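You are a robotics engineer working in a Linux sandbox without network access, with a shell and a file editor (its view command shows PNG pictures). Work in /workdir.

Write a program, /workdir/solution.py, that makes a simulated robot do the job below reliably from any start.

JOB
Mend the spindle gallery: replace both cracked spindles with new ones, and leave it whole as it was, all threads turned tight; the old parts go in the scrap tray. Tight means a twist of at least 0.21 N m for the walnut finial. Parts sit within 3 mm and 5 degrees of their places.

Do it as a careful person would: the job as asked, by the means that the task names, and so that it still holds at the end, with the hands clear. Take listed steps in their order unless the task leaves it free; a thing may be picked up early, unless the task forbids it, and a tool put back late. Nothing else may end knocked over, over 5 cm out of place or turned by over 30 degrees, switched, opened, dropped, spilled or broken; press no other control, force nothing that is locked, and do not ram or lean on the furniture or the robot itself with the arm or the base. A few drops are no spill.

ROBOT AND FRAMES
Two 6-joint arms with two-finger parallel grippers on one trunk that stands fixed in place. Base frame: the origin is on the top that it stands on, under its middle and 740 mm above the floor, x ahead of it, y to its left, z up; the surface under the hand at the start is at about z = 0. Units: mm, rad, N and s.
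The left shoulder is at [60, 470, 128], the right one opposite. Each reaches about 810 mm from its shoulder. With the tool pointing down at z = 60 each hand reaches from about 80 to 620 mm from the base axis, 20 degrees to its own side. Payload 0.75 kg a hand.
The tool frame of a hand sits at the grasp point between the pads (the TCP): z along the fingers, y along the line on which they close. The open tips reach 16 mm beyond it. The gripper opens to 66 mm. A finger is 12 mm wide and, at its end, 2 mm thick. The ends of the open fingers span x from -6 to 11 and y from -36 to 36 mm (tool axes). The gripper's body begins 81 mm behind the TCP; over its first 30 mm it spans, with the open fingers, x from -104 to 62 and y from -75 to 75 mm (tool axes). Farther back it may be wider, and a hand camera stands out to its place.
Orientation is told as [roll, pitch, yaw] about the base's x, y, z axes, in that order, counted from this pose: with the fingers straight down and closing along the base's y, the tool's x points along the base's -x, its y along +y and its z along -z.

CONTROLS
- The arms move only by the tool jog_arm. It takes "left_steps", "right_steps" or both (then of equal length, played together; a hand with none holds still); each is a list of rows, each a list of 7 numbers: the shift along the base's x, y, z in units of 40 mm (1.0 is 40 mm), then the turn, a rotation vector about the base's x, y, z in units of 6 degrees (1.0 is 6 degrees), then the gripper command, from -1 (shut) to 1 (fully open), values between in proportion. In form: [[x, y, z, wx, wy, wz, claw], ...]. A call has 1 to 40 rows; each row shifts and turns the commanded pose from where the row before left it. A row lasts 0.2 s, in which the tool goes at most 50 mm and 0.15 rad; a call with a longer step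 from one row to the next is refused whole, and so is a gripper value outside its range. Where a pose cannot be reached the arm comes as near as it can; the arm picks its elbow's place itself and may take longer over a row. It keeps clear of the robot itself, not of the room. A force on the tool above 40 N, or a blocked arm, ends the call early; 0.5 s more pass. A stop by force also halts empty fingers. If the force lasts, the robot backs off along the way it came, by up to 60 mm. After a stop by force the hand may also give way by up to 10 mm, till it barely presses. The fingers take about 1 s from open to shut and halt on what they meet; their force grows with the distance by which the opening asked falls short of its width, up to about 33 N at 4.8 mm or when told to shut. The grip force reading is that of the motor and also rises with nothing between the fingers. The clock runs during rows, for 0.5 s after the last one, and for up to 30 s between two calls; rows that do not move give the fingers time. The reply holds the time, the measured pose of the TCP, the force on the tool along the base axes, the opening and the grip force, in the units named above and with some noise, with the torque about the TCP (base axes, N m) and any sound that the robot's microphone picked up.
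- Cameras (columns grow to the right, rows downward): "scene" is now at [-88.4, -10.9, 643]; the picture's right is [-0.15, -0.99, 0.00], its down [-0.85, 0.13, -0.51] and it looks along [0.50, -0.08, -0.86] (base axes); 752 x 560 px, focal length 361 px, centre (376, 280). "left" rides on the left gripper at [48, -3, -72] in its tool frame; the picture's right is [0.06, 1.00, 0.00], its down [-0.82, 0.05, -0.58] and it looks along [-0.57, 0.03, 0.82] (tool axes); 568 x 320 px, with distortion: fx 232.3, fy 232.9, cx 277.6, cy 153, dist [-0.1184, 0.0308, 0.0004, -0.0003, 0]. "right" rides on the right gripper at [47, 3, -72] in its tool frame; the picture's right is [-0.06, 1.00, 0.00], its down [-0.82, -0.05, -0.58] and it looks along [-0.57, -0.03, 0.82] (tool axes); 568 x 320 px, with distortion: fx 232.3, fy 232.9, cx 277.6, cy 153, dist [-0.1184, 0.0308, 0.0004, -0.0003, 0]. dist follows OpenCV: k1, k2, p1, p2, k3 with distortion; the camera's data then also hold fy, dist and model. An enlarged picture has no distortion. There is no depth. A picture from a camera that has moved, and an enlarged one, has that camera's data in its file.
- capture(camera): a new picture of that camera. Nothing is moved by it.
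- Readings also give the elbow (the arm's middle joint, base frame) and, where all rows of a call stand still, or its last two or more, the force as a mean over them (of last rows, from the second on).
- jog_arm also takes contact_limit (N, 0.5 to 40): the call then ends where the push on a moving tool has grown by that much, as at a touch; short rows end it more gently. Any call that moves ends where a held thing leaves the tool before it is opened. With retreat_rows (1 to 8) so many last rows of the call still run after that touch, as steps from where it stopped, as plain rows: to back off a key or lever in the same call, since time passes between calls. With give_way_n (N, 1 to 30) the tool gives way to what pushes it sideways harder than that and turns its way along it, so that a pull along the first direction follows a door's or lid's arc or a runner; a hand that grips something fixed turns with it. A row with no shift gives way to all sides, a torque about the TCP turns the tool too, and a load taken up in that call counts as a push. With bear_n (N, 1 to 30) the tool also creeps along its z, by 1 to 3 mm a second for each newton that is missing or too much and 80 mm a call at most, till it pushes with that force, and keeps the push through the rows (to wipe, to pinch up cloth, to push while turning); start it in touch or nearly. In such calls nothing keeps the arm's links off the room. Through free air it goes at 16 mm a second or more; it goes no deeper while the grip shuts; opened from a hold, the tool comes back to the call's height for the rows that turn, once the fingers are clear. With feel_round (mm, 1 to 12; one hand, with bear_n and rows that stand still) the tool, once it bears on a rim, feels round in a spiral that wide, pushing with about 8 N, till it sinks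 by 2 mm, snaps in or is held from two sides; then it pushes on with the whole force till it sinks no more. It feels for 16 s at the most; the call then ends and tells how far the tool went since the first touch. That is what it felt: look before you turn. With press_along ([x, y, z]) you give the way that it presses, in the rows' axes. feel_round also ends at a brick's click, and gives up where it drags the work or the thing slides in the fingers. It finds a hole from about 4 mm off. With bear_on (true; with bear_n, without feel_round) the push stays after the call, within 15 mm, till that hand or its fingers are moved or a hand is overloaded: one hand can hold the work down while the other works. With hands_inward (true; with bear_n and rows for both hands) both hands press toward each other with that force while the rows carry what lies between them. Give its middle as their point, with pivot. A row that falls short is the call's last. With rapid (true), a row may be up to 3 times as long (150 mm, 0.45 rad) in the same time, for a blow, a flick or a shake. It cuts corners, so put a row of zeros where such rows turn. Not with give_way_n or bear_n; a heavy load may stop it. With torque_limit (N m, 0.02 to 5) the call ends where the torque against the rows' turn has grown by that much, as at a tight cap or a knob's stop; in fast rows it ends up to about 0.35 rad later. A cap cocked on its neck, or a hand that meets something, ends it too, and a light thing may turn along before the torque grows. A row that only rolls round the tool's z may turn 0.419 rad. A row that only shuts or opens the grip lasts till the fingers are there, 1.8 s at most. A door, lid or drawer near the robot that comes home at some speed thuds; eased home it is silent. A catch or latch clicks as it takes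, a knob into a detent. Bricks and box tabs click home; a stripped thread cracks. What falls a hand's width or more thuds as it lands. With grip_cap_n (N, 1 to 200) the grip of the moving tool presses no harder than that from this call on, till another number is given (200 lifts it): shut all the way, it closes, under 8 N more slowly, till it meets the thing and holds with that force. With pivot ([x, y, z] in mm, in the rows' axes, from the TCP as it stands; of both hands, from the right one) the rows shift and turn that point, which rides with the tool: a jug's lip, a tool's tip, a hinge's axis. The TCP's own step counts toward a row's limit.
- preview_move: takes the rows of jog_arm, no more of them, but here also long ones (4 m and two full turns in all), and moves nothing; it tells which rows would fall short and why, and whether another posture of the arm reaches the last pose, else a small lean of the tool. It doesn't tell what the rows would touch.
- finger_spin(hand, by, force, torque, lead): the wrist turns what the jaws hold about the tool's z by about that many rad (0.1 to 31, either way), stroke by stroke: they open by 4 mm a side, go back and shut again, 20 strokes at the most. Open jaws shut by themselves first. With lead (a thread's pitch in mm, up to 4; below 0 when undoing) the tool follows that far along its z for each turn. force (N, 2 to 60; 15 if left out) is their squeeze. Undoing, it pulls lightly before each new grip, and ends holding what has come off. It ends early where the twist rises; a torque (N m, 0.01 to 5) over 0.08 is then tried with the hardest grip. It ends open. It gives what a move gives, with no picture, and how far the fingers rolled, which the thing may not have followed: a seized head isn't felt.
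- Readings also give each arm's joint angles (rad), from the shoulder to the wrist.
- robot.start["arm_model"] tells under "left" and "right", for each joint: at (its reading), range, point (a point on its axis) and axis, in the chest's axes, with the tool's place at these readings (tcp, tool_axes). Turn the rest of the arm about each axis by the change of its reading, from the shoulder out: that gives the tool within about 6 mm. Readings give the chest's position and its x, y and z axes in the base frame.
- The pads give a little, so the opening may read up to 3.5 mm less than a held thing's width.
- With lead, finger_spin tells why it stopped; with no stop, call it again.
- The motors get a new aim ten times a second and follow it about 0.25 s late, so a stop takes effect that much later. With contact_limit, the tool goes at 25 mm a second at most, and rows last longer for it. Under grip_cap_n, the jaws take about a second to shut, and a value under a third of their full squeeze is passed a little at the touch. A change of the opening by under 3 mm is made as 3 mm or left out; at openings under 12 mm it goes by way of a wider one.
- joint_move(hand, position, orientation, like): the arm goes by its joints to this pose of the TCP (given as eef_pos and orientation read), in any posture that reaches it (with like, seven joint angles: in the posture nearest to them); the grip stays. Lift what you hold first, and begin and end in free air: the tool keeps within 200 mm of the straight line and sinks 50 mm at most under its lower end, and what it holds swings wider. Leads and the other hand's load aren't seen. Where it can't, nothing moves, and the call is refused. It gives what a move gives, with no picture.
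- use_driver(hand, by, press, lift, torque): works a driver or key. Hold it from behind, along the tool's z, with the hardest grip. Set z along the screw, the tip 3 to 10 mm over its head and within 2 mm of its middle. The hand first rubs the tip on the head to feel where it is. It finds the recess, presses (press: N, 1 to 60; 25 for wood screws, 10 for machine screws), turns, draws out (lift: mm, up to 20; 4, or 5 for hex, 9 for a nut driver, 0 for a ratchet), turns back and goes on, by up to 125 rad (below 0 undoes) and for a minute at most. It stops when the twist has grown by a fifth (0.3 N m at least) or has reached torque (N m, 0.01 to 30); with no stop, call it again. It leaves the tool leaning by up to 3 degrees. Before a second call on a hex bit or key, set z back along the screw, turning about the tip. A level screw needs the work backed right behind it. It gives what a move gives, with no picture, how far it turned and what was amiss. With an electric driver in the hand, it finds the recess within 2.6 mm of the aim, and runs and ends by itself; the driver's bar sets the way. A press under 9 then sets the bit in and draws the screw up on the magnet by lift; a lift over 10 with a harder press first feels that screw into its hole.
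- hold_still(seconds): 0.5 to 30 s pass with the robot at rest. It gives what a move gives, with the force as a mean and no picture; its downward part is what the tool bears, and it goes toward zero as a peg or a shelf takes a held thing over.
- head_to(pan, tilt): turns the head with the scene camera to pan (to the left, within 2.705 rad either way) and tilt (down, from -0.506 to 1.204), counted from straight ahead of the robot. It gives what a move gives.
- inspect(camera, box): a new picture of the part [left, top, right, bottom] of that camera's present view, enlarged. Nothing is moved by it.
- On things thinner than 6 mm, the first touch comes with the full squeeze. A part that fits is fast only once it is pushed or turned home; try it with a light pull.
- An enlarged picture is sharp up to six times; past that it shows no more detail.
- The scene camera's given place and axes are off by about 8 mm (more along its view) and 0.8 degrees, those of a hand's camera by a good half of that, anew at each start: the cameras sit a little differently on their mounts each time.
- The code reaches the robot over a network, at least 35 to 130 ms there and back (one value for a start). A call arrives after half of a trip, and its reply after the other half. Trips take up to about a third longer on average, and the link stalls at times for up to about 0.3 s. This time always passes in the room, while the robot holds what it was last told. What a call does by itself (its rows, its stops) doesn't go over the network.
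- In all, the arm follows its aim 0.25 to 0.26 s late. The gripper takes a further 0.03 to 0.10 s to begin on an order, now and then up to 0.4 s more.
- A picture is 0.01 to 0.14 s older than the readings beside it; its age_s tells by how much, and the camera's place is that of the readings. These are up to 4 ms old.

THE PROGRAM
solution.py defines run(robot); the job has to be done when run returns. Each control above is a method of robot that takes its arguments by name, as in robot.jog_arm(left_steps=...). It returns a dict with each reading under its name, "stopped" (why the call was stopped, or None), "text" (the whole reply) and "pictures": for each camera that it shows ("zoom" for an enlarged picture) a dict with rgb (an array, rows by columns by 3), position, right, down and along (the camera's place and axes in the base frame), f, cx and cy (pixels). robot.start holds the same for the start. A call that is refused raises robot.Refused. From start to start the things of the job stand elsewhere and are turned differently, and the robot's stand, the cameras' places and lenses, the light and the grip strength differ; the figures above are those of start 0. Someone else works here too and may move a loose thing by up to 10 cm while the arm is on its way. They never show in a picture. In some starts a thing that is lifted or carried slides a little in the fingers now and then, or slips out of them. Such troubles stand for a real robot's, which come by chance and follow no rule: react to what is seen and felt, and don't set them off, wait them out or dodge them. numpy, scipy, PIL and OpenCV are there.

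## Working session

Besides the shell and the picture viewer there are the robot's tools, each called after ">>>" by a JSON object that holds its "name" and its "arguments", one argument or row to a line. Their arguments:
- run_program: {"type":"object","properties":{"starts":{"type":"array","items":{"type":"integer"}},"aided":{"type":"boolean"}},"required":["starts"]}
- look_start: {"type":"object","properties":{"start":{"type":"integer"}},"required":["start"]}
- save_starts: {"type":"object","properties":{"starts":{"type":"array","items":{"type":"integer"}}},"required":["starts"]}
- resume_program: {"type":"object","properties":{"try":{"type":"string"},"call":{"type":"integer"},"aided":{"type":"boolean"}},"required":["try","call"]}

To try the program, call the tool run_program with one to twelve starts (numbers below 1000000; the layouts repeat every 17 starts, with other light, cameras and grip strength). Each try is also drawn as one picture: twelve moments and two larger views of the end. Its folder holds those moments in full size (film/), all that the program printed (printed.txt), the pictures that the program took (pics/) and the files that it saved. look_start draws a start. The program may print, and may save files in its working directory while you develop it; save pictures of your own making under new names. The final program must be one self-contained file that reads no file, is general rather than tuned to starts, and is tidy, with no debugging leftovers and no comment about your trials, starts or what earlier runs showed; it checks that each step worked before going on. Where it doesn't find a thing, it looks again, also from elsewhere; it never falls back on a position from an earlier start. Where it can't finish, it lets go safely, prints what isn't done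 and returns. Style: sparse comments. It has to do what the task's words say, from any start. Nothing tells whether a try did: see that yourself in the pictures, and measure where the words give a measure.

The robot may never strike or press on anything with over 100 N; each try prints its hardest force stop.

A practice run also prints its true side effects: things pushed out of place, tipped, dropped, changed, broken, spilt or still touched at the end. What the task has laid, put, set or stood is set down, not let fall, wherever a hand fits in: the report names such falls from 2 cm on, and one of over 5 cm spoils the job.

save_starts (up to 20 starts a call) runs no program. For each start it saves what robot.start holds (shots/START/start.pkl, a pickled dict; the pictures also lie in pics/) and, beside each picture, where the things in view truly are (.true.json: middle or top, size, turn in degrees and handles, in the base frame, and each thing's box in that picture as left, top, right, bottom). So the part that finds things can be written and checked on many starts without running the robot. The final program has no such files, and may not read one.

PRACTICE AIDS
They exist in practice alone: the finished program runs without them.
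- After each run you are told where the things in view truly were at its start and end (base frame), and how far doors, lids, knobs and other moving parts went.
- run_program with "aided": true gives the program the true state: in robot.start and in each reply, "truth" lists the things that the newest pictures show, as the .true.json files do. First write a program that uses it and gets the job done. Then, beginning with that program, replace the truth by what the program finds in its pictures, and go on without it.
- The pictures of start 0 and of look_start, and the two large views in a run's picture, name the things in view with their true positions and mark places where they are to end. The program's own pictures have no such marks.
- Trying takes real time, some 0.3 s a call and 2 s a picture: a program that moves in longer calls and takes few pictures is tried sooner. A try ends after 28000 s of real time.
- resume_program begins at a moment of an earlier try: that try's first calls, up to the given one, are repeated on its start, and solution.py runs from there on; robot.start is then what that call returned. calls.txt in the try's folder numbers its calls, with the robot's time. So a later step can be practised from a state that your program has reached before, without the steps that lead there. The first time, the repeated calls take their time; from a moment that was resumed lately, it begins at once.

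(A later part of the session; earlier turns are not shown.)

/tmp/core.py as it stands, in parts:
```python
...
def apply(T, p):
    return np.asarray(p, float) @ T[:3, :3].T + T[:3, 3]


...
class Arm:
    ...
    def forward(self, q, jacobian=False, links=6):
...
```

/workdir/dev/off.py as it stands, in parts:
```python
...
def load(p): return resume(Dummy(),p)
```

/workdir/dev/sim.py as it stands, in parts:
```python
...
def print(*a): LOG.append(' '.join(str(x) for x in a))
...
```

>>> {"name": "run_program", "arguments": {
  "starts": [1,2,3,4,5,6],
  "aided": true
}}

```text
start 1: the program ran to its end; ended at 936 s after 390 calls; force stops 0; side effects: cracked spindle was dropped, not set down; picture: runs/050_start1/film.png
truly, at the start (base frame, mm): oak rail base middle [323.0, -38.0, 77.0], turned -128.0 degrees; oak spindle middle [401.0, 62.0, 78.0], turned -128.0 degrees; oak spindle middle [280.0, 292.0, 70.0], turned -99.0 degrees; oak spindle middle [349.0, -5.0, 78.0], turned -128.0 degrees; oak spindle middle [272.0, 243.0, 70.0], turned -99.0 degrees; oak spindle middle [271.0, -104.0, 78.0], turned -128.0 degrees; oak spindle middle [245.0, -137.0, 78.0], turned -128.0 degrees; oak handrail middle [323.0, -38.0, 135.0], turned -128.0 degrees; walnut finial middle [323.0, -38.0, 161.0], turned -128.0 degrees; cracked spindle middle [375.0, 29.0, 78.0], turned -128.0 degrees; cracked spindle middle [297.0, -71.0, 78.0], turned -128.0 degrees; scrap tray top [300.0, -309.0, 4.0], turned -120.0 degrees; spindle holder middle [344.0, 256.0, 11.0], turned -99.0 degrees; scrap tray middle [300.0, -309.0, 15.0], turned -120.0 degrees; leaflet middle [621.0, -6.0, 133.0], turned -88.0 degrees
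truly, at the end (base frame, mm): oak rail base middle [325.0, -51.0, 77.0], turned -128.0 degrees; oak spindle middle [402.0, 49.0, 78.0], turned -128.0 degrees; oak spindle middle [280.0, 292.0, 70.0], turned -99.0 degrees; oak spindle middle [351.0, -18.0, 78.0], turned -128.0 degrees; oak spindle middle [272.0, 243.0, 70.0], turned -99.0 degrees; oak spindle middle [274.0, -118.0, 78.0], turned -127.0 degrees; oak spindle middle [248.0, -151.0, 78.0], turned -127.0 degrees; oak handrail middle [438.0, -399.0, 9.0], turned 60.0 degrees; walnut finial middle [208.0, -8.0, 17.0], turned 56.0 degrees; cracked spindle middle [376.0, 15.0, 78.0], turned -128.0 degrees; cracked spindle middle [273.0, -33.0, 25.0], turned -158.0 degrees; scrap tray top [300.0, -309.0, 4.0], turned -120.0 degrees; walnut brace middle [333.0, 575.0, 18.0], turned -90.0 degrees; walnut brace middle [295.0, 575.0, 18.0], turned -90.0 degrees; scrap tray middle [300.0, -309.0, 15.0], turned -120.0 degrees; walnut brace middle [371.0, 575.0, 18.0], turned -90.0 degrees
 its way: stopped in row 15 (right hand): the arm was blocked (upper arm on something outside); the commanded pose is now the measured one
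   located spindle [301.55 -83.75 109.41] [211.56 556.04  11.5 ] 52 4
   examined spindle False [269.52 553.97  12.09] [ 1.   -0.04  0.01] [ 0.01  0.   -1.  ]
   located spindle [301.55 -83.75 109.41] [ 577.7  -161.17   14.07] 52 -94
   examined spindle False [ 581.28 -103.41   10.11] [ 0.06  1.   -0.07] [-0.   -0.07 -1.  ]
   located spindle [301.55 -83.75 109.41] [ 641.07 -346.97   13.57] 52 -86
   examined spindle False [ 636.03 -289.23   11.19] [-0.09  1.   -0.04] [ 0.   -0.04 -1.  ]
   located spindle [301.55 -83.75 109.41] [ 545.72 -138.69    7.04] 52 78
   examined spindle False [556.01 -81.87  12.45] [0.18 0.98 0.09] [ 0.02  0.09 -1.  ]
TROUBLE 299 take_stock the right arm was stopped on its way: stopped in row 16 (right hand): the arm was blocked (upper arm on something outside); the commanded pose is now the measured one
   located spindle [301.55 -83.75 109.41] [208.87 550.39  11.25] 52 1
   examined spindle False [266.84 548.53  12.06] [ 1.   -0.03  0.01] [ 0.01  0.   -1.  ]
   located spindle [301.55 -83.75 109.41] [ 576.46 -160.57   14.06] 52 -94
   examined spindle False [ 579.92 -102.8    10.22] [ 0.06  1.   -0.07] [-0.   -0.07 -1.  ]
   located spindle [301.55 -83.75 109.41] [246.81 230.93   8.38] 52 -11
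   examined spindle False [303.57 219.84  12.7 ] [ 0.98 -0.19  0.07] [ 0.07 -0.01 -1.  ]
   located spindle [301.55 -83.75 109.41] [ 646.81 -338.5     9.34] 52 100
   examined spindle False [ 636.18 -281.5    10.24] [-0.18  0.98  0.02] [-0.    0.02 -1.  ]
   located spindle [301.55 -83.75 109.41] [ 546.7  -141.41    8.13] 52 71
   examined spindle False [556.73 -84.5   13.04] [0.17 0.98 0.08] [ 0.03  0.08 -1.  ]
TROUBLE 354 take_stock the right arm was stopped on its way: stopped in row 15 (right hand): the arm was blocked (upper arm on something outside); the commanded pose is now the measured one
   located spindle [301.55 -83.75 109.41] [194.44 525.94   6.1 ] 52 -9
TROUBLE 366 take_stock the left arm was stopped on its way: out of reach
TROUBLE 374 take_stock the left arm was stopped on its way: out of reach
TROUBLE 381 take_stock the left arm was stopped on its way: out of reach
TROUBLE 388 take_stock the left arm was stopped on its way: out of reach
GIVING UP ['2 cracked spindle(s) not in the scrap tray', 'new spindles not in the gallery', 'handrail not on the gallery', 'finial not screwed tight']

start 2: the program ran to its end; ended at 2629 s after 1057 calls; force stops 0; side effects: none; picture: runs/050_start2/film.png
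truly, at the start (base frame, mm): oak rail base middle [260.0, 6.0, 77.0], turned -104.0 degrees; oak spindle middle [291.0, 128.0, 78.0], turned -104.0 degrees; oak spindle middle [188.0, 293.0, 70.0], turned -64.0 degrees; oak spindle middle [270.0, 47.0, 78.0], turned -104.0 degrees; oak spindle middle [209.0, 248.0, 70.0], turned -64.0 degrees; oak spindle middle [240.0, -76.0, 78.0], turned -104.0 degrees; oak spindle middle [230.0, -117.0, 78.0], turned -104.0 degrees; oak handrail middle [260.0, 6.0, 135.0], turned -104.0 degrees; walnut finial middle [260.0, 6.0, 161.0], turned -104.0 degrees; cracked spindle middle [280.0, 87.0, 78.0], turned -104.0 degrees; cracked spindle middle [250.0, -35.0, 78.0], turned -104.0 degrees; scrap tray top [202.0, -301.0, 4.0], turned -97.0 degrees; leaflet middle [538.0, -33.0, 133.0], turned -81.0 degrees; spindle holder middle [261.0, 300.0, 11.0], turned -64.0 degrees; scrap tray middle [202.0, -301.0, 15.0], turned -97.0 degrees
truly, at the end (base frame, mm): oak rail base middle [262.0, 26.0, 77.0], turned -105.0 degrees; oak spindle middle [295.0, 148.0, 78.0], turned -105.0 degrees; oak spindle middle [268.0, 330.0, 31.0], turned -56.0 degrees; oak spindle middle [273.0, 67.0, 78.0], turned -105.0 degrees; oak spindle middle [208.0, 249.0, 70.0], turned -65.0 degrees; oak spindle middle [240.0, -55.0, 78.0], turned -105.0 degrees; oak spindle middle [229.0, -95.0, 78.0], turned -105.0 degrees; oak handrail middle [470.0, 347.0, 9.0], turned -50.0 degrees; walnut finial middle [155.0, 165.0, 17.0], turned -124.0 degrees; cracked spindle middle [198.0, -325.0, 13.0], turned 83.0 degrees; cracked spindle middle [204.0, -283.0, 13.0], turned 83.0 degrees; scrap tray top [201.0, -305.0, 4.0], turned -97.0 degrees; walnut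 brace middle [333.0, 575.0, 18.0], turned -90.0 degrees; walnut brace middle [295.0, 575.0, 18.0], turned -90.0 degrees; walnut brace middle [371.0, 575.0, 18.0], turned -90.0 degrees; spindle holder middle [260.0, 301.0, 11.0], turned -65.0 degrees
   located spindle [188.46 294.45 123.2 ] [229.25 526.64   2.36] 25 -25
   examined spindle False [282.33 504.06   8.4 ] [ 0.92 -0.39  0.1 ] [ 0.09 -0.04 -0.99]
   located spindle [188.46 294.45 123.2 ] [ 522.77 -253.12   11.26] 25 -80
   examined spindle False [ 515.29 -195.61   10.11] [-0.13  0.99 -0.02] [ 0.   -0.02 -1.  ]
TROUBLE 932 take_stock the spindle is nowhere to be seen
   located spindle [188.46 294.44 123.2 ] [ 571.66 -279.84    7.02] 25 67
   examined spindle False [ 590.59 -225.12   10.34] [0.33 0.94 0.06] [ 0.02  0.05 -1.  ]
   located spindle [188.46 294.44 123.2 ] [ 570.8  -256.88    2.73] 25 78
   examined spindle False [ 581.49 -200.33    9.93] [0.18 0.97 0.12] [ 0.03  0.12 -0.99]
   located spindle [188.46 294.44 123.2 ] [229.03 337.3  137.47] 25 26
   examined spindle False [220.41 334.36 194.75] [-0.15 -0.05  0.99] [0.89 0.43 0.16]
   located spindle [188.46 294.44 123.2 ] [163.19 287.71  11.89] 25 166
   examined spindle False [189.06 235.8   11.52] [ 0.45 -0.9  -0.01] [-0.01  0.   -1.  ]
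   located spindle [188.46 294.44 123.2 ] [ 505.29 -197.15   10.03] 25 101
   examined spindle False [ 496.19 -140.03   14.25] [-0.16  0.98  0.07] [-0.01  0.07 -1.  ]
   located spindle [188.46 294.44 123.2 ] [529.32 -82.32   2.1 ] 25 98
   examined spindle False [522.   -25.24   9.3 ] [-0.13  0.98  0.12] [-0.02  0.12 -0.99]
   located spindle [188.46 294.44 123.2 ] [ 483.2  -139.45    8.87] 25 -102
   examined spindle False [485.86 -81.52   7.75] [ 0.05  1.   -0.02] [-0.   -0.02 -1.  ]
   located spindle [188.46 294.44 123.2 ] [ 478.24 -104.84    9.2 ] 25 -97
   examined spindle False [483.02 -47.06   7.8 ] [ 0.08  1.   -0.02] [-0.   -0.02 -1.  ]
   located spindle [188.46 294.44 123.2 ] [ 499.56 -238.37    7.33] 25 92
   examined spindle False [ 498.72 -180.63   12.68] [-0.01  1.    0.09] [-0.    0.09 -1.  ]
   located spindle [188.46 294.44 123.2 ] [491.76   6.33  10.55] 25 98
   examined spindle False [545.2   28.88  10.7 ] [0.92 0.39 0.  ] [-0.    0.01 -1.  ]
   located spindle [188.46 294.44 123.2 ] [276.97 518.3   13.28] 25 -177
   examined spindle False [334.86 521.55  11.87] [ 1.    0.06 -0.02] [-0.02 -0.   -1.  ]
   located spindle [188.46 294.44 123.2 ] [ 526.31 -289.63   13.28] 25 -97
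   examined spindle False [ 521.05 -232.15    7.59] [-0.09  0.99 -0.1 ] [-0.01 -0.1  -0.99]
TROUBLE 1055 take_stock the spindle is nowhere to be seen
GIVING UP ['new spindles not in the gallery', 'handrail not on the gallery', 'finial not screwed tight']

start 3: the program ran to its end; ended at 1052 s after 496 calls; force stops 0; side effects: none; picture: runs/050_start3/film.png
truly, at the start (base frame, mm): oak rail base middle [284.0, 63.0, 77.0], turned -62.0 degrees; oak spindle middle [226.0, 174.0, 78.0], turned -62.0 degrees; oak spindle middle [134.0, 346.0, 70.0], turned -82.0 degrees; oak spindle middle [265.0, 100.0, 78.0], turned -62.0 degrees; oak spindle middle [140.0, 296.0, 70.0], turned -82.0 degrees; oak spindle middle [323.0, -12.0, 78.0], turned -62.0 degrees; oak spindle middle [343.0, -49.0, 78.0], turned -62.0 degrees; oak handrail middle [284.0, 63.0, 135.0], turned -62.0 degrees; walnut finial middle [284.0, 63.0, 161.0], turned -62.0 degrees; cracked spindle middle [245.0, 137.0, 78.0], turned -62.0 degrees; cracked spindle middle [304.0, 26.0, 78.0], turned -62.0 degrees; scrap tray top [228.0, -263.0, 4.0], turned -112.0 degrees; spindle holder middle [206.0, 330.0, 11.0], turned -82.0 degrees; scrap tray middle [228.0, -263.0, 15.0], turned -112.0 degrees; leaflet middle [525.0, -5.0, 133.0], turned -88.0 degrees
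truly, at the end (base frame, mm): oak rail base middle [266.0, 70.0, 77.0], turned -67.0 degrees; oak spindle middle [218.0, 186.0, 78.0], turned -68.0 degrees; oak spindle middle [234.0, 148.0, 78.0], turned 31.0 degrees; oak spindle middle [250.0, 109.0, 78.0], turned -68.0 degrees; oak spindle middle [282.0, 31.0, 78.0], turned -83.0 degrees; oak spindle middle [299.0, -8.0, 78.0], turned -68.0 degrees; oak spindle middle [315.0, -47.0, 78.0], turned -67.0 degrees; oak handrail middle [266.0, 70.0, 135.0], turned -68.0 degrees; walnut finial middle [266.0, 70.0, 161.0], turned 97.0 degrees; cracked spindle middle [222.0, -282.0, 13.0], turned 68.0 degrees; cracked spindle middle [234.0, -250.0, 13.0], turned -112.0 degrees; scrap tray top [228.0, -263.0, 4.0], turned -112.0 degrees; spindle holder middle [205.0, 330.0, 11.0], turned -83.0 degrees; walnut brace middle [271.0, 625.0, 18.0], turned -90.0 degrees; scrap tray middle [228.0, -263.0, 15.0], turned -112.0 degrees; walnut brace middle [233.0, 625.0, 18.0], turned -90.0 degrees
DROP spindle 151 [246.01 139.1  208.47]
TROUBLE 153 pull the left hand has lost its load
LOST spindle [246.85 140.63 104.42] [246.12 138.99 208.78]
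   located spindle [246.85 140.63 104.42] [114.14  70.19   7.05] -63 35
   examined spindle True [165.05  96.08   9.61] [0.89 0.45 0.  ] [-0.  0. -1.]
   pick right spindle [-7.64 -2.05 14.44] [ 0.92  0.25 -0.31] lean 23
   pick left finial [ 0.   0.  22.5] [ 0.  0. -1.] lean 0

start 4: the program ran to its end; ended at 1297 s after 528 calls; force stops 0; side effects: none; picture: runs/050_start4/film.png
truly, at the start (base frame, mm): oak rail base middle [196.0, 45.0, 77.0], turned -78.0 degrees; oak spindle middle [170.0, 168.0, 78.0], turned -78.0 degrees; oak spindle middle [141.0, 349.0, 70.0], turned -82.0 degrees; oak spindle middle [187.0, 86.0, 78.0], turned -78.0 degrees; oak spindle middle [147.0, 299.0, 70.0], turned -82.0 degrees; oak spindle middle [214.0, -37.0, 78.0], turned -78.0 degrees; oak spindle middle [223.0, -78.0, 78.0], turned -78.0 degrees; oak handrail middle [196.0, 45.0, 135.0], turned -78.0 degrees; walnut finial middle [196.0, 45.0, 161.0], turned -78.0 degrees; cracked spindle middle [178.0, 127.0, 78.0], turned -78.0 degrees; cracked spindle middle [205.0, 4.0, 78.0], turned -78.0 degrees; scrap tray top [157.0, -280.0, 4.0], turned -128.0 degrees; spindle holder middle [212.0, 333.0, 11.0], turned -82.0 degrees; scrap tray middle [157.0, -280.0, 15.0], turned -128.0 degrees; leaflet middle [451.0, 20.0, 133.0], turned -86.0 degrees; walnut brace middle [283.0, 575.0, 18.0], turned -90.0 degrees
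truly, at the end (base frame, mm): oak rail base middle [194.0, 49.0, 77.0], turned -77.0 degrees; oak spindle middle [167.0, 172.0, 78.0], turned -78.0 degrees; oak spindle middle [141.0, 349.0, 70.0], turned -82.0 degrees; oak spindle middle [185.0, 90.0, 78.0], turned -77.0 degrees; oak spindle middle [147.0, 299.0, 70.0], turned -82.0 degrees; oak spindle middle [212.0, -33.0, 78.0], turned -77.0 degrees; oak spindle middle [222.0, -74.0, 78.0], turned -77.0 degrees; oak handrail middle [194.0, 49.0, 135.0], turned -77.0 degrees; walnut finial middle [165.0, 135.0, 161.0], turned 18.0 degrees; cracked spindle middle [176.0, 131.0, 78.0], turned -77.0 degrees; cracked spindle middle [203.0, 8.0, 78.0], turned -77.0 degrees; scrap tray top [157.0, -280.0, 4.0], turned -128.0 degrees; walnut brace middle [321.0, 575.0, 18.0], turned -90.0 degrees; walnut brace middle [283.0, 575.0, 18.0], turned -90.0 degrees; spindle holder middle [212.0, 333.0, 11.0], turned -82.0 degrees; walnut brace middle [245.0, 575.0, 18.0], turned -90.0 degrees
TROUBLE 7 survey the right hand cannot get above [189.  10.  -0.]
DROP finial 96 [193.14  60.27 220.92]
TROUBLE 98 set_finial_aside the left hand has lost its load
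LOST finial [193.46  59.04 198.93] [193.24  60.27 221.02]
   located finial [193.46  59.04 198.93] [465.81 151.63   3.79] -77 -167
   examined finial False [465.81 151.63  20.29] [0. 0. 1.] [-0.97 -0.22  0.  ]
TROUBLE 163 take_stock the finial is nowhere to be seen
TROUBLE 219 take_stock the finial is nowhere to be seen
   located finial [193.46  59.04 198.93] [444.92 -28.16  -3.75] -77 -167
   examined finial False [444.92 -28.16  12.75] [0. 0. 1.] [-0.97 -0.22  0.  ]
TROUBLE 281 take_stock the finial is nowhere to be seen
   located finial [193.46  59.04 198.93] [185.76  62.41 186.02] -77 -77
   examined finial False [185.55  62.94 202.51] [-0.01  0.03  1.  ] [ 0.23 -0.97  0.03]
TROUBLE 341 take_stock the finial is nowhere to be seen
   located finial [193.46  59.04 198.93] [263.17  32.8  216.95] -77 -77
   examined finial False [262.97  33.33 233.44] [-0.01  0.03  1.  ] [ 0.22 -0.98  0.03]
TROUBLE 401 take_stock the finial is nowhere to be seen
   located finial [193.46  59.04 198.93] [174.59  10.84 149.05] -77 -77
   examined finial False [174.38  11.37 165.54] [-0.01  0.03  1.  ] [ 0.23 -0.97  0.03]
TROUBLE 461 take_stock the finial is nowhere to be seen
   located finial [193.46  59.04 198.93] [189.76  75.13 193.96] -77 -77
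   examined finial False [189.55  75.66 210.45] [-0.01  0.03  1.  ] [ 0.22 -0.97  0.03]
   located finial [193.46  59.04 198.93] [266.26  57.78 182.65] -77 -77
   examined finial False [266.05  58.31 199.14] [-0.01  0.03  1.  ] [ 0.22 -0.97  0.03]
TROUBLE 527 take_stock the finial is nowhere to be seen
GIVING UP ['2 cracked spindle(s) not in the scrap tray', 'new spindles not in the gallery', 'finial not screwed tight']

start 5: the program ran to its end; ended at 1069 s after 527 calls; force stops 0; side effects: none; picture: runs/050_start5/film.png
truly, at the start (base frame, mm): oak rail base middle [353.0, 62.0, 77.0], turned -54.0 degrees; oak spindle middle [278.0, 163.0, 78.0], turned -54.0 degrees; oak spindle middle [276.0, 348.0, 70.0], turned -94.0 degrees; oak spindle middle [328.0, 96.0, 78.0], turned -54.0 degrees; oak spindle middle [273.0, 298.0, 70.0], turned -94.0 degrees; oak spindle middle [403.0, -5.0, 78.0], turned -54.0 degrees; oak spindle middle [428.0, -39.0, 78.0], turned -54.0 degrees; oak handrail middle [353.0, 62.0, 135.0], turned -54.0 degrees; walnut finial middle [353.0, 62.0, 161.0], turned -54.0 degrees; cracked spindle middle [303.0, 130.0, 78.0], turned -54.0 degrees; cracked spindle middle [378.0, 28.0, 78.0], turned -54.0 degrees; scrap tray top [218.0, -299.0, 4.0], turned -106.0 degrees; spindle holder middle [343.0, 318.0, 11.0], turned -94.0 degrees; scrap tray middle [218.0, -299.0, 15.0], turned -106.0 degrees; leaflet middle [614.0, 58.0, 133.0], turned -89.0 degrees
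truly, at the end (base frame, mm): oak rail base middle [354.0, 74.0, 77.0], turned -58.0 degrees; oak spindle middle [287.0, 180.0, 78.0], turned -58.0 degrees; oak spindle middle [376.0, 38.0, 78.0], turned -104.0 degrees; oak spindle middle [331.0, 109.0, 78.0], turned -58.0 degrees; oak spindle middle [309.0, 144.0, 78.0], turned -169.0 degrees; oak spindle middle [399.0, 3.0, 78.0], turned -58.0 degrees; oak spindle middle [421.0, -33.0, 78.0], turned -58.0 degrees; oak handrail middle [354.0, 73.0, 135.0], turned -58.0 degrees; walnut finial middle [354.0, 74.0, 161.0], turned 93.0 degrees; cracked spindle middle [223.0, -279.0, 13.0], turned -106.0 degrees; cracked spindle middle [212.0, -317.0, 13.0], turned -106.0 degrees; scrap tray top [218.0, -299.0, 4.0], turned -106.0 degrees; spindle holder middle [343.0, 318.0, 11.0], turned -94.0 degrees; walnut brace middle [333.0, 575.0, 18.0], turned -90.0 degrees; walnut brace middle [295.0, 575.0, 18.0], turned -90.0 degrees; walnut brace middle [371.0, 575.0, 18.0], turned -90.0 degrees
TROUBLE 151 pass_on the spindle is not where it was
DROP spindle 188 [300.44 131.97 158.33]
TROUBLE 190 pull the left hand has lost its load
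LOST spindle [299.43 134.44  54.43] [299.95 132.18 158.43]
   located spindle [299.43 134.44  54.43] [300.75 132.37  20.47] -53 -53
   examined spindle True [301.81 132.7   77.01] [-0.  0.  1.] [ 0.61 -0.79  0.  ]
   pick left spindle [  2.5   0.  104. ] [ 0.  0. -1.] lean 0
DROP spare 315 [281.66 347.2  143.86]
TROUBLE 317 take_spare the left hand has lost its load
LOST spindle [279.73 348.94  40.03] [282.07 346.97 144.59]
   located spindle [279.73 348.94  40.03] [277.36 348.7   12.85] -5 -4
   examined spindle True [278.63 349.84  68.76] [0. 0. 1.] [ 1.   -0.07 -0.  ]
   pick left spindle [  2.17  -1.25 104.  ] [ 0.  0. -1.] lean 0
   pick left finial [ 0.   0.  22.5] [ 0.  0. -1.] lean 0

start 6: the program ran to its end; ended at 263 s after 122 calls; force stops 0; side effects: none; picture: runs/050_start6/film.png
truly, at the start (base frame, mm): oak rail base middle [241.0, -19.0, 77.0], turned -57.0 degrees; oak spindle middle [172.0, 87.0, 78.0], turned -57.0 degrees; oak spindle middle [164.0, 265.0, 70.0], turned -67.0 degrees; oak spindle middle [218.0, 16.0, 78.0], turned -57.0 degrees; oak spindle middle [184.0, 219.0, 70.0], turned -67.0 degrees; oak spindle middle [287.0, -89.0, 78.0], turned -57.0 degrees; oak spindle middle [311.0, -124.0, 78.0], turned -57.0 degrees; oak handrail middle [241.0, -19.0, 135.0], turned -57.0 degrees; walnut finial middle [241.0, -19.0, 161.0], turned -57.0 degrees; cracked spindle middle [195.0, 51.0, 78.0], turned -57.0 degrees; cracked spindle middle [264.0, -54.0, 78.0], turned -57.0 degrees; scrap tray top [215.0, -306.0, 4.0], turned -79.0 degrees; spindle holder middle [237.0, 270.0, 11.0], turned -67.0 degrees; leaflet middle [575.0, 121.0, 133.0], turned -102.0 degrees; scrap tray middle [215.0, -306.0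, 15.0], turned -79.0 degrees
truly, at the end (base frame, mm): oak rail base middle [238.0, -22.0, 77.0], turned -56.0 degrees; oak spindle middle [168.0, 82.0, 78.0], turned -56.0 degrees; oak spindle middle [164.0, 265.0, 70.0], turned -67.0 degrees; oak spindle middle [215.0, 13.0, 78.0], turned -56.0 degrees; oak spindle middle [184.0, 219.0, 70.0], turned -67.0 degrees; oak spindle middle [285.0, -91.0, 78.0], turned -56.0 degrees; oak spindle middle [309.0, -126.0, 78.0], turned -56.0 degrees; oak handrail middle [238.0, -22.0, 135.0], turned -56.0 degrees; walnut finial middle [147.0, -38.0, 17.0], turned 101.0 degrees; cracked spindle middle [191.0, 48.0, 78.0], turned -56.0 degrees; cracked spindle middle [262.0, -57.0, 78.0], turned -56.0 degrees; scrap tray top [215.0, -306.0, 4.0], turned -79.0 degrees; walnut brace middle [333.0, 575.0, 18.0], turned -90.0 degrees; walnut brace middle [295.0, 575.0, 18.0], turned -90.0 degrees; walnut brace middle [371.0, 575.0, 18.0], turned -90.0 degrees; walnut brace middle [257.0, 575.0, 18.0], turned -90.0 degrees
DROP finial 93 [233.09 -38.44 241.55]
TROUBLE 95 set_finial_aside the right hand has lost its load
LOST finial [234.02 -37.33 218.56] [233.49 -38.64 241.45]
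   located finial [234.02 -37.33 218.56] [151.92 -35.85  -1.79] -56 -146
   examined finial True [151.82 -36.19  15.92] [0.98 0.2  0.  ] [ 0.  0. -1.]
TROUBLE 106 pick_up neither hand can get at the finial
TROUBLE 110 pick_up neither hand can get at the finial
TROUBLE 112 pick_up neither hand can get at the finial
TROUBLE 114 pick_up neither hand can get at the finial
TROUBLE 116 pick_up neither hand can get at the finial
TROUBLE 118 pick_up neither hand can get at the finial
TROUBLE 120 pick_up neither hand can get at the finial
TROUBLE 122 pick_up neither hand can get at the finial
GIVING UP ['2 cracked spindle(s) not in the scrap tray', 'new spindles not in the gallery', 'finial not screwed tight']
```

```bash
cd /workdir/runs/050_start1 && grep -nE "DROP|LOST|TROUBLE|blocked|out of reach|CHECKPOINT" log.txt | cut -c1-260 | head -50; grep -n -A14 "TROUBLE" log.txt | grep -E "File|TROUBLE" | cut -c1-150 | sed -n 1,40p; ls film | head -20
```

```text
4:CHECKPOINT 000_take_stock call 0
18:CHECKPOINT 005_survey call 5
26:CHECKPOINT 009_unscrew call 9
93:CHECKPOINT 092_set_finial_aside call 92
101:CHECKPOINT 107_take_rail call 107
110:CHECKPOINT 119_put_aside call 119
118:CHECKPOINT 134_find_cracked call 134
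122:CHECKPOINT 136_pull call 136
130:DROP spindle 147 [296.88 -77.11 214.86]
132:TROUBLE 149 pull the left hand has lost its load
150:    self.grip(self.width+DROP['rng'].uniform(5,9)); self.grip(0); say('not dropped?'); return None
160:CHECKPOINT 149_take_stock call 149
161:LOST spindle [301.55 -83.75 109.41] [296.9  -77.12 216.68]
327: #191 jog_arm {} [ 180.4 -424.3  243.5] F[ 0.  -1.8 -0.2] M[0.06 0.01 0.04] w65.6 g0 t443 | stopped in row 15 (right hand): the arm was blocked (upper arm on something outside); the commanded pose is now the measured one | ['the right upper arm leant on so
328:take_stock: the right arm was stopped on its way: stopped in row 15 (right hand): the arm was blocked (upper arm on something outside); the commanded pose is now the measured one
329:TROUBLE 191 take_stock the right arm was stopped on its way: stopped in row 15 (right hand): the arm was blocked (upper arm on something outside); the commanded pose is now the measured one
348:<run_path>.Trouble: the right arm was stopped on its way: stopped in row 15 (right hand): the arm was blocked (upper arm on something outside); the commanded pose is now the measured one
351:CHECKPOINT 191_take_stock call 191
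561: #248 jog_arm {} [ 180.5 -423.9  244.5] F[ 0.  -1.4 -0.6] M[ 0.1  -0.01  0.06] w65.6 g0 t586 | stopped in row 15 (right hand): the arm was blocked (upper arm on something outside); the commanded pose is now the measured one | ['the right upper arm leant on
562:take_stock: the right arm was stopped on its way: stopped in row 15 (right hand): the arm was blocked (upper arm on something outside); the commanded pose is now the measured one
563:TROUBLE 248 take_stock the right arm was stopped on its way: stopped in row 15 (right hand): the arm was blocked (upper arm on something outside); the commanded pose is now the measured one
582:<run_path>.Trouble: the right arm was stopped on its way: stopped in row 15 (right hand): the arm was blocked (upper arm on something outside); the commanded pose is now the measured one
585:CHECKPOINT 248_take_stock call 248
779: #299 jog_arm {} [ 180.1 -424.8  245.1] F[ 0.8 -0.7 -0.4] M[0.06 0.06 0.02] w65.6 g0 t713 | stopped in row 16 (right hand): the arm was blocked (upper arm on something outside); the commanded pose is now the measured one | ['the right upper arm leant on so
780:take_stock: the right arm was stopped on its way: stopped in row 16 (right hand): the arm was blocked (upper arm on something outside); the commanded pose is now the measured one
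781:TROUBLE 299 take_stock the right arm was stopped on its way: stopped in row 16 (right hand): the arm was blocked (upper arm on something outside); the commanded pose is now the measured one
800:<run_path>.Trouble: the right arm was stopped on its way: stopped in row 16 (right hand): the arm was blocked (upper arm on something outside); the commanded pose is now the measured one
803:CHECKPOINT 299_take_stock call 299
1011: #354 jog_arm {} [ 181.  -425.8  245.6] F[ 0.1 -0.5 -0.8] M[0.04 0.04 0.05] w65.6 g0 t848 | stopped in row 15 (right hand): the arm was blocked (upper arm on something outside); the commanded pose is now the measured one | ['the right upper arm leant on s
1012:take_stock: the right arm was stopped on its way: stopped in row 15 (right hand): the arm was blocked (upper arm on something outside); the commanded pose is now the measured one
1013:TROUBLE 354 take_stock the right arm was stopped on its way: stopped in row 15 (right hand): the arm was blocked (upper arm on something outside); the commanded pose is now the measured one
1032:<run_path>.Trouble: the right arm was stopped on its way: stopped in row 15 (right hand): the arm was blocked (upper arm on something outside); the commanded pose is now the measured one
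1035:CHECKPOINT 354_take_stock call 354
1082: #366 jog_arm {} [177.3 621.  167. ] F[4.6 6.6 3.4] M[-0.19  0.16 -0.05] w65.6 g0 t878 | None | ["left hand out of reach, approached as far as the arm can: row 20 (row 20: the arm would meet the robot's body; short by 14.0 mm and 0.035 rad)", 'hardest pre
1083:take_stock: the left arm was stopped on its way: out of reach
1084:TROUBLE 366 take_stock the left arm was stopped on its way: out of reach
1102:<run_path>.Trouble: the left arm was stopped on its way: out of reach
1105:CHECKPOINT 366_take_stock call 366
1120: #374 jog_arm {} [187.  700.9 290.6] F[0.5 0.7 4. ] M[ 0.24 -0.06  0.04] w65.6 g0 t899 | None | ["left hand out of reach, approached as far as the arm can: row 19 (row 19: the arm would meet the robot's body; short by 8.0 mm and 0.0 rad)", 'hardest press 
1121:take_stock: the left arm was stopped on its way: out of reach
1122:TROUBLE 374 take_stock the left arm was stopped on its way: out of reach
1141:<run_path>.Trouble: the left arm was stopped on its way: out of reach
1144:CHECKPOINT 374_take_stock call 374
1159: #381 jog_arm {} [182.6 704.8 294. ] F[1.3 0.2 3.3] M[ 0.27 -0.05  0.08] w65.6 g0 t914 | None | ["left hand out of reach, approached as far as the arm can: row 20 (row 20: the arm would meet the robot's body; short by 18.0 mm and 0.017 rad)", 'hardest pre
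1160:take_stock: the left arm was stopped on its way: out of reach
1161:TROUBLE 381 take_stock the left arm was stopped on its way: out of reach
1180:<run_path>.Trouble: the left arm was stopped on its way: out of reach
1183:CHECKPOINT 381_take_stock call 381
1198: #388 jog_arm {} [181.9 707.5 286.3] F[-0.1  1.3  3.5] M[ 0.19 -0.02  0.04] w65.6 g0 t930 | None | ["left hand out of reach, approached as far as the arm can: row 20 (row 20: the arm would meet the robot's body; short by 19.0 mm and 0.017 rad)", 'hardest 
1199:take_stock: the left arm was stopped on its way: out of reach
132:TROUBLE 149 pull the left hand has lost its load
134-  File "solution.py", line 2174, in work
137-  File "solution.py", line 1985, in pull
140-  File "solution.py", line 1413, in take
143-  File "solution.py", line 1151, in lift
146-  File "solution.py", line 934, in move
329:TROUBLE 191 take_stock the right arm was stopped on its way: stopped in row 15 (right hand): the arm was blocked (upper arm on something outside);
331-  File "solution.py", line 2174, in work
334-  File "solution.py", line 1603, in take_stock
337-  File "solution.py", line 1330, in locate
340-  File "solution.py", line 1271, in views_of
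343-  File "solution.py", line 1260, in hover
563:TROUBLE 248 take_stock the right arm was stopped on its way: stopped in row 15 (right hand): the arm was blocked (upper arm on something outside);
565-  File "solution.py", line 2174, in work
568-  File "solution.py", line 1603, in take_stock
571-  File "solution.py", line 1330, in locate
574-  File "solution.py", line 1271, in views_of
577-  File "solution.py", line 1260, in hover
781:TROUBLE 299 take_stock the right arm was stopped on its way: stopped in row 16 (right hand): the arm was blocked (upper arm on something outside);
783-  File "solution.py", line 2174, in work
786-  File "solution.py", line 1603, in take_stock
789-  File "solution.py", line 1330, in locate
792-  File "solution.py", line 1271, in views_of
795-  File "solution.py", line 1260, in hover
1013:TROUBLE 354 take_stock the right arm was stopped on its way: stopped in row 15 (right hand): the arm was blocked (upper arm on something outside)
1015-  File "solution.py", line 2174, in work
1018-  File "solution.py", line 1603, in take_stock
1021-  File "solution.py", line 1330, in locate
1024-  File "solution.py", line 1271, in views_of
1027-  File "solution.py", line 1260, in hover
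1084:TROUBLE 366 take_stock the left arm was stopped on its way: out of reach
1086-  File "solution.py", line 2174, in work
1089-  File "solution.py", line 1603, in take_stock
1092-  File "solution.py", line 1342, in locate
1095-  File "solution.py", line 1301, in examine
1097-  File "solution.py", line 1260, in hover
1122:TROUBLE 374 take_stock the left arm was stopped on its way: out of reach
1124-  File "solution.py", line 2174, in work
1127-  File "solution.py", line 1603, in take_stock
1130-  File "solution.py", line 1330, in locate
00_0s.png
01_28s.png
02_76s.png
03_115s.png
04_174s.png
05_250s.png
06_395s.png
07_537s.png
08_659s.png
09_761s.png
10_890s.png
11_936s.png
```

View /workdir/runs/050_start1/film.png

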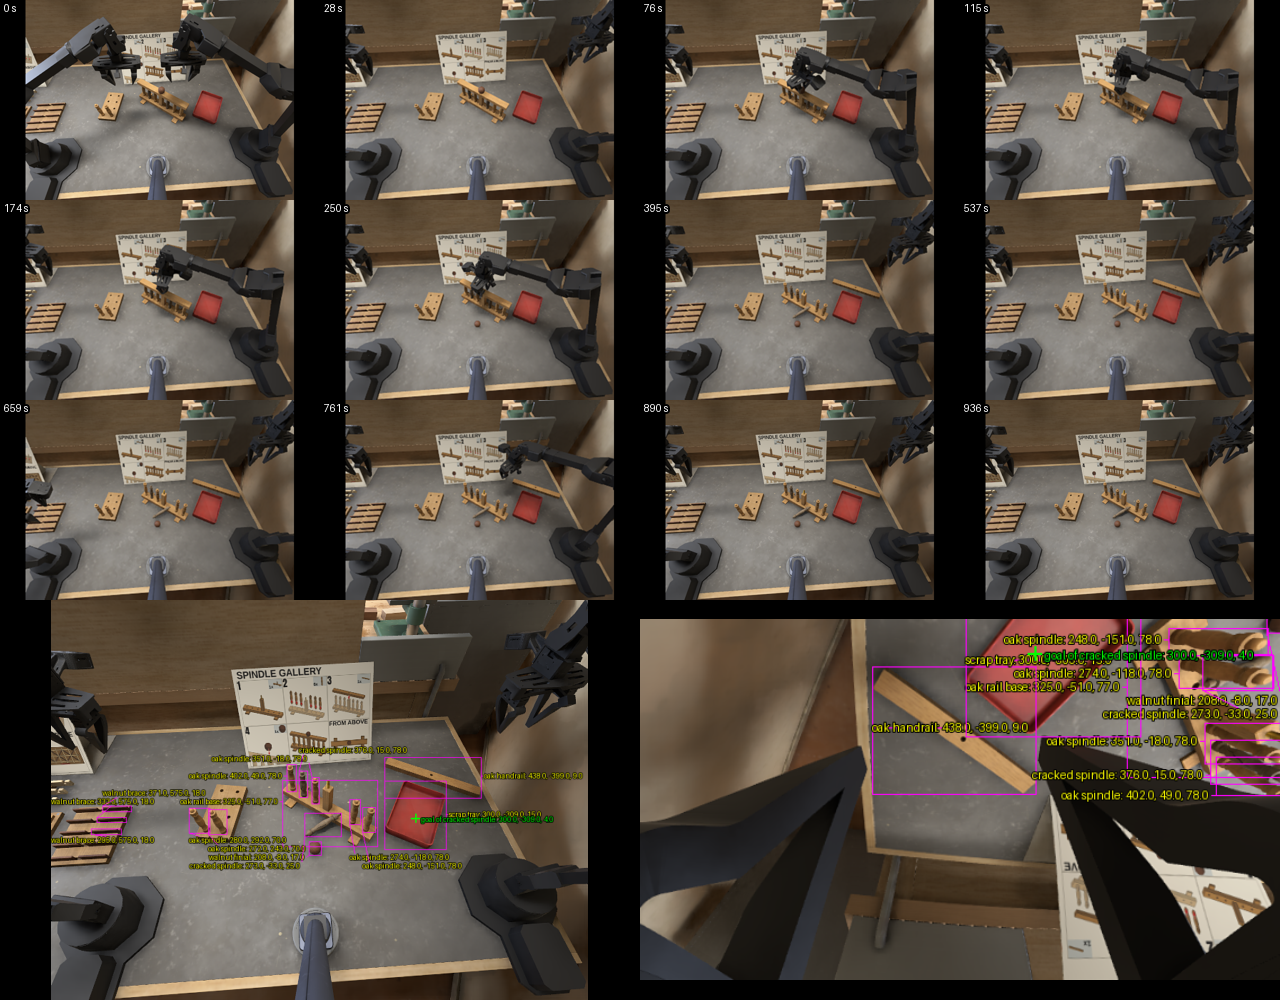

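```bash
cd /workdir/runs/050_start1 && sed -n 327p log.txt; sed -n 1082p log.txt; head -c 600 calls.txt; cat ../../dev/off.py; cd /workdir/dev && cat > an21.py <<'E'
import off
from off import *
b=load('050_start1/ck_191_take_stock.pkl')
a=b.right; print(a.q, a.hand.at, apply(a.forward(a.q+a.error,links=2),a.points[2]))
for c in ('366','374'):
    b=load('050_start1/ck_%s_take_stock.pkl'%c); a=b.left; print(a.q, a.hand.at, apply(a.forward(a.q+a.error,links=2),a.points[2]))
print(a.limits)
E
python3 an21.py; grep -l "upper arm" ../runs/*/log.txt ../runs/*/printed.txt
```

```text
 #191 jog_arm {} [ 180.4 -424.3  243.5] F[ 0.  -1.8 -0.2] M[0.06 0.01 0.04] w65.6 g0 t443 | stopped in row 15 (right hand): the arm was blocked (upper arm on something outside); the commanded pose is now the measured one | ['the right upper arm leant on something, up to 44 N', 'hardest press of base, trunk or arm so far: 44 N']
 #366 jog_arm {} [177.3 621.  167. ] F[4.6 6.6 3.4] M[-0.19  0.16 -0.05] w65.6 g0 t878 | None | ["left hand out of reach, approached as far as the arm can: row 20 (row 20: the arm would meet the robot's body; short by 14.0 mm and 0.035 rad)", 'hardest press of base, trunk or arm so far: 44 N']
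1 5.3 s jog_arm
2 6.1 s joint_move
3 10.7 s jog_arm
4 11.4 s joint_move
5 11.4 s capture
6 16.8 s inspect
7 17.3 s inspect
8 22.7 s jog_arm
9 22.7 s capture
10 28.1 s jog_arm
11 29.3 s jog_arm
12 33.9 s jog_arm
13 34.0 s capture
14 37.7 s jog_arm
15 39.7 s jog_arm
16 39.7 s capture
17 43.5 s jog_arm
18 43.6 s capture
19 43.9 s capture
20 45.6 s jog_arm
21 47.3 s jog_arm
22 52.3 s jog_arm
23 54.0 s jog_arm
24 55.2 s jog_arm
25 58.1 s jog_arm
26 58.2 s capture
27 60.5 s jog_arm
28 62.5 s jog_arm
29 64.4 s jog_arm
30 66.3 s jog_arm
31 66.4 s capture
32 68.1 s jog_arm
33 69.8 s jog_arm
34 74.5 s j"""offline: from off import *; b=load('032_start0/ck_crash.pkl')"""
import sys; sys.path.insert(0,'/workdir/dev')
from lib import source
exec(source()+open('/workdir/dev/hooks.py').read())
class Dummy: n=0
def load(p): return resume(Dummy(),p)
[ 0.33 -0.76  2.14  0.02  1.77 -1.19] [ 183.97 -427.22  245.88] [ -91.24 -522.97  388.66]
[-1.14 -0.47  2.25  0.22  1.49 -1.91] [173.92 625.48 166.67] [ 24.91 396.7  422.99]
[-1.14 -0.21  1.6   0.1   1.89 -1.57] [184.8  705.39 290.52] [ 58.66 467.32 433.91]
[[-3.05  1.34]
 [-1.82  1.22]
 [ 0.03  3.11]
 [-3.05  3.05]
 [-1.83  2.2 ]
 [-3.05  3.05]]
../runs/048_start2007/log.txt
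../runs/050_start1/log.txt
../runs/048_start2007/printed.txt
../runs/050_start1/printed.txt
```

```bash
cd /workdir/dev && cat sim.py; cat sim2.py; cat lay.py; cat lib.py
```

```text
"""kinematic dry run from a survey state: python3 sim.py [layouts]"""
import sys; sys.path.insert(0,'/workdir/dev')
from lib import source
exec(source()+open('/workdir/dev/hooks.py').read())
import glob
from lay import layout
class Dummy:
    n=0; truth=None; Refused=KeyboardInterrupt
LOG=[]
def print(*a): LOG.append(' '.join(str(x) for x in a))
def checkpoint(*a): pass
def say(*a):
    LOG.append(' '.join(str(x) for x in a))
    if a[0] in('TROUBLE','GIVING UP'): raise RuntimeError(str(a))
class FakeFit:
    def agrees(self,*a): return True
    def support(self,*a): return 100,1.0
Bench.fit=lambda *a,**k: FakeFit()
Bench.view=lambda *a,**k: None
B=[None]; W={}
def note(k,v):
    st=[l for l in LOG if l.startswith('STEP')][-1].split()[1] if any(l.startswith('STEP') for l in LOG) else '-'
    if v<W.get(k,(1e9,))[0]: W[k]=(round(float(v),3),st)
def setq(arm,q):
    arm.q=np.array(q); arm.hand.T=arm.forward(arm.q+arm.error); arm.command=arm.hand.T
def play(self,path,*a,**k):
    for q in path:
        note('margin',self.margin(q)); T=self.forward(q); note('reach',WRIST_REACH-np.linalg.norm(T[:3,3]-200*T[:3,2]-self.shoulder))
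    if path: setq(self,path[-1])
Arm.play=play
Arm.anchor=lambda s:None
Arm.press=lambda s,f:None
def roll(self,angle,*a,**k):
    b=B[0]; stop=None
    if self.claw==-1 and angle>0 and b.finial.parent is b.base and b.finial_height()-angle/2/np.pi*PITCH<0: self.torque=np.array([0,0,1.]); stop='t'
    q=self.q.copy(); q[5]+=self.spin*angle; setq(self,q); note('margin',self.margin(q)); return stop
Arm.roll=roll
def grip(self,w,**k):
    self.claw=float(np.clip(2*w/66-1,-1,1)); self.width=w; return w
Arm.grip=grip
def shut_on(self,arm,part,size): arm.claw=-1; arm.width=size
Handler.shut_on=shut_on
def td(self,d):
    b=B[0]; p=b.held(self)[0]; self.move(shifted(self.hand.T,-UP*18)); return True
Arm.touch_down=td
def comes_off(self,arm):
    if self.finial_height()<7.4: return False
    self.own(arm,self.finial); self.lift(arm,8); return True
Repair.comes_off=comes_off
def fc(self):
    for a in self.arms: self.park(a)
    xs=min(((-84.,42.),(84.,-42.)),key=lambda xs:sum(min(np.linalg.norm(self.spindles[x].at[:2]-np.array(t['centre'][:2])) for x in xs) for t in L['cracked spindle']))
    self.cracked=[self.spindles[x] for x in xs]
Repair.find_cracked=fc
Repair.check_result=lambda s:setattr(s,'done',True)
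def ex(self,part):
    self.hover(apply(part.world, surface(part)), 270 if part is self.rail else 190) or say('TROUBLE','no hover'); return True
Finder.examine=ex
_rg=Bench.route_gap; _tr=Bench.travel
def route_gap(self,arm,route):
    g=_rg(self,arm,route); self._best=max(self._best,g); self._n+=1; return g
def travel(self,arm,T):
    self._best=-1e9; self._n=0; _tr(self,arm,T); note('route',self._best); note('tries',-self._n); self._n>8 and print('  slow',[l for l in LOG if l.startswith('STEP')][-1].split()[1],arm.side,T[:3,3].round(),self._n,round(self._best))
Bench.route_gap=route_gap; Bench.travel=travel
_ch=Bench.choose
def choose(self,arm,options,tool,width,ignore,*a):
    o=_ch(self,arm,options,tool,width,ignore,*a); note('room',self.clearance(arm,arm.solve(tool(*o)),width,ignore)); return o
Bench.choose=choose
_sg=Repair.collar_grasp
def sg(self,*a):
    r=_sg(self,*a); note('-lean',-r[1]/DEG); a[0][2]>15 and note('off',abs(wrap(r[0]-yaw_of(self.base.T),np.pi))/DEG); return r
Repair.collar_grasp=sg
def make(s):
    global L
    L=layout(s)
    f=glob.glob(f'/workdir/runs/039_start{s}/ck_survey.pkl')+sorted(glob.glob(f'/workdir/runs/*_start{s}/ck_00?_*.pkl'))
    if not f: return None
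    b=resume(Dummy(),f[0][len('/workdir/runs/'):]); b.cracked,b.tight=[],False
    if b.bare.dtype!=np.uint8: b.bare=(255*b.bare).astype(np.uint8)
    for a in b.arms: a.spin=np.sign(a.axes[5]@a.tool0[:3,2]); a.limits[0,1]=INWARD_LIMIT
    return b
if __name__=='__main__':
  for s in [int(a) for a in sys.argv[1:]] or range(17):
    b=B[0]=make(s); LOG.clear(); W.clear(); t=time.time()
    if b is None: continue
    try: b.work(); r='ok'
    except Exception as e: r='FAILED %r in %s'%(e,[l for l in LOG if l.startswith('STEP')][-1]); tb=traceback.format_exc(); r+=' '+str([l.strip().split(',')[-1] for l in tb.split('\n') if 'line' in l])
    builtins.print(s,r,'%.0fs'%(time.time()-t),b.stud_arm.side if r=='ok' else '',W,[l.strip() for l in LOG if l.strip().startswith(('slow','meet')[:1+(s==0)])])
"""kinematic recovery tests: python3 sim2.py seed0 seed1 [kinds]"""
src=open('/workdir/dev/sim.py').read().split("if __name__")[0]; exec(src)
_take=Handler.take
ST={}
def take(self,arm,part,G,size):
    _take(self,arm,part,G,size)
    kind='spare' if part in self.spares else part.name
    if kind==ST['kind'] and not ST.get('done'):
        ST['n']-=1
        if ST['n']>=0: return
        rng=ST['rng']; ST['done']=len(LOG); p0=part.at*[1,1,0]
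        part.attach(None); self.belief.fix(part); arm.load=0; arm.claw=1; arm.width=50
        self.lift(arm,max(1,270-arm.hand.at[2])); self.park(*self.arms)
        k=rng.integers(4)
        R=rolled(part,k*np.pi/2) if part is self.rail else LYING if part.name=='spindle' or k else pose()
        for _ in range(2000):
            T=pose(p0+rng.normal(0,60,3)*[1,1,0],yaw=rng.uniform(0,7))@on_bench(part,R); P=apply(T,surface(part))
            if min(t.distance(P).min() for t in self.things())>2 and P[:,0].min()>0: break
        part.T=T; self.placed=self.placed+[part]; self.strays=[part]; ST['desc']='k%d %s gap %.0f'%(k,apply(T,middle(part))[:2].round(),min(t.distance(P).min() for t in self.things() if t is not part))
        ST['part']=part
        if part in self.cracked: self.settle_stray(part)
Handler.take=take
_ns=Repair.next_step
def ns(self):
    s=_ns(self)
    if ST.get('done') and not self.strays and s[0].__name__ not in('pick_up','pass_on','put_aside','set_finial_aside') and ST.get('fin'): self.done=True; return (lambda:None),
    if ST.get('done') and s[0].__name__ in('scrap','insert','seat_rail','start_thread','put_aside','set_finial_aside'): ST['fin']=True
    return s
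Repair.next_step=ns
a=sys.argv[1:]; kinds=a[2:] or ['finial','handrail','spindle','spare']
for seed in (range(int(a[0]),int(a[1])) if a[1]!='-' else map(int,a[0].split(','))):
    rng=np.random.default_rng(seed); s=seed%17; ST.clear(); ST.update(rng=rng,kind=kinds[seed%len(kinds)],n=rng.integers(2)*(kinds[seed%len(kinds)]!='finial'))
    b=B[0]=make(s); LOG.clear(); W.clear(); t=time.time()
    try: b.work(); r='ok'
    except Exception as e: r='FAILED %s'%(str(e)[:130],)
    if r!='ok' and 'TROUBLE' not in r: r+=traceback.format_exc()[-600:]
    L2=LOG[ST.get('done',0):]
    builtins.print(seed,ST['kind'],ST.get('desc'),b.stud_arm.side[0],r,'%.0fs'%(time.time()-t),' '.join(l.split()[1][:9] if l.startswith('STEP') else l.split()[1][0].upper()+l.split()[-1] for l in L2 if l.startswith('STEP') or l.strip().startswith('pick ')),flush=True)
from lib import *
def layout(s):
    d={}
    for f in glob.glob(f'/workdir/shots/{s}/pics/*.true.json'):
        for t in json.load(open(f))['things']:
            if 'centre' in t: d.setdefault(t['name'],{})[tuple(t['centre'])]=t
    return {k:list(v.values()) for k,v in d.items()}
if __name__=='__main__':
  for s in range(17):
    d=layout(s); st=pickle.load(open(f'/workdir/shots/{s}/start.pkl','rb'))
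    f=lambda n:' %s(%4.0f,%4.0f,%4.0f)'%(n[:4],*d[n][0]['centre'][:2],d[n][0]['yaw']) if n in d else ' -'
    print(s,f('oak rail base'),f('spindle holder'),f('scrap tray'),f('leaflet'),[tuple(int(v) for v in t['centre'][:2]) for t in d['cracked spindle']],[tuple(int(v) for v in t['centre'][:2]) for t in d['oak spindle'] if t['centre'][2]<75],[k for k in d if k not in('oak rail base','spindle holder','scrap tray','leaflet','cracked spindle','oak spindle','oak handrail','walnut finial')], np.round(st['arm_model']['left']['point'][1]))
import sys,glob,json,pickle,time
import numpy as np
from PIL import Image
np.set_printoptions(precision=2,suppress=True,linewidth=200)
def source():
    order=['a_geom','a2_parts','b_vision','c_arm','d_find','d2_seek','e_hand','f_job']
    import os
    return ''.join(open(f'/workdir/src/{n}.py').read() for n in order if os.path.exists(f'/workdir/src/{n}.py'))
open('/tmp/core.py','w').write(source()); sys.path.insert(0,'/tmp')
from core import *
def loadpic(f):
    p=json.load(open(f.replace('.png','.json'))); p['rgb']=np.array(Image.open(f).convert('RGB')); return p
def draw(view,things,blockers=(),scale=2,gain=1.0,spacing=4,hits=True):
    im=np.clip(255*(view.rgb/255.)**(1/gain),0,255).astype(np.uint8)
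    im=cv2.resize(im,None,fx=scale,fy=scale,interpolation=cv2.INTER_CUBIC)
    o=Outline(view,things,blockers,spacing); uv=view.project(o.placed(o.P)); r,c=o.search(uv,1.0)
    for p,a,b in zip(uv,r,c):
        cv2.circle(im,tuple((((p+.5)*scale-.5)*16).round().astype(int)),int(10*max(1,scale/1.5)),(0,255,0) if abs(a)<1.2 and b>.25 else (0,120,255),-1,cv2.LINE_AA,4)
    return im
def sheet(ims,out,cols=2):
    h=max(i.shape[0] for i in ims);w=max(i.shape[1] for i in ims);rows=(len(ims)+cols-1)//cols
    W=np.zeros((h*rows,w*cols,3),np.uint8)
    for k,i in enumerate(ims): W[k//cols*h:k//cols*h+i.shape[0],k%cols*w:k%cols*w+i.shape[1]]=i
    Image.fromarray(W).save(out)
```

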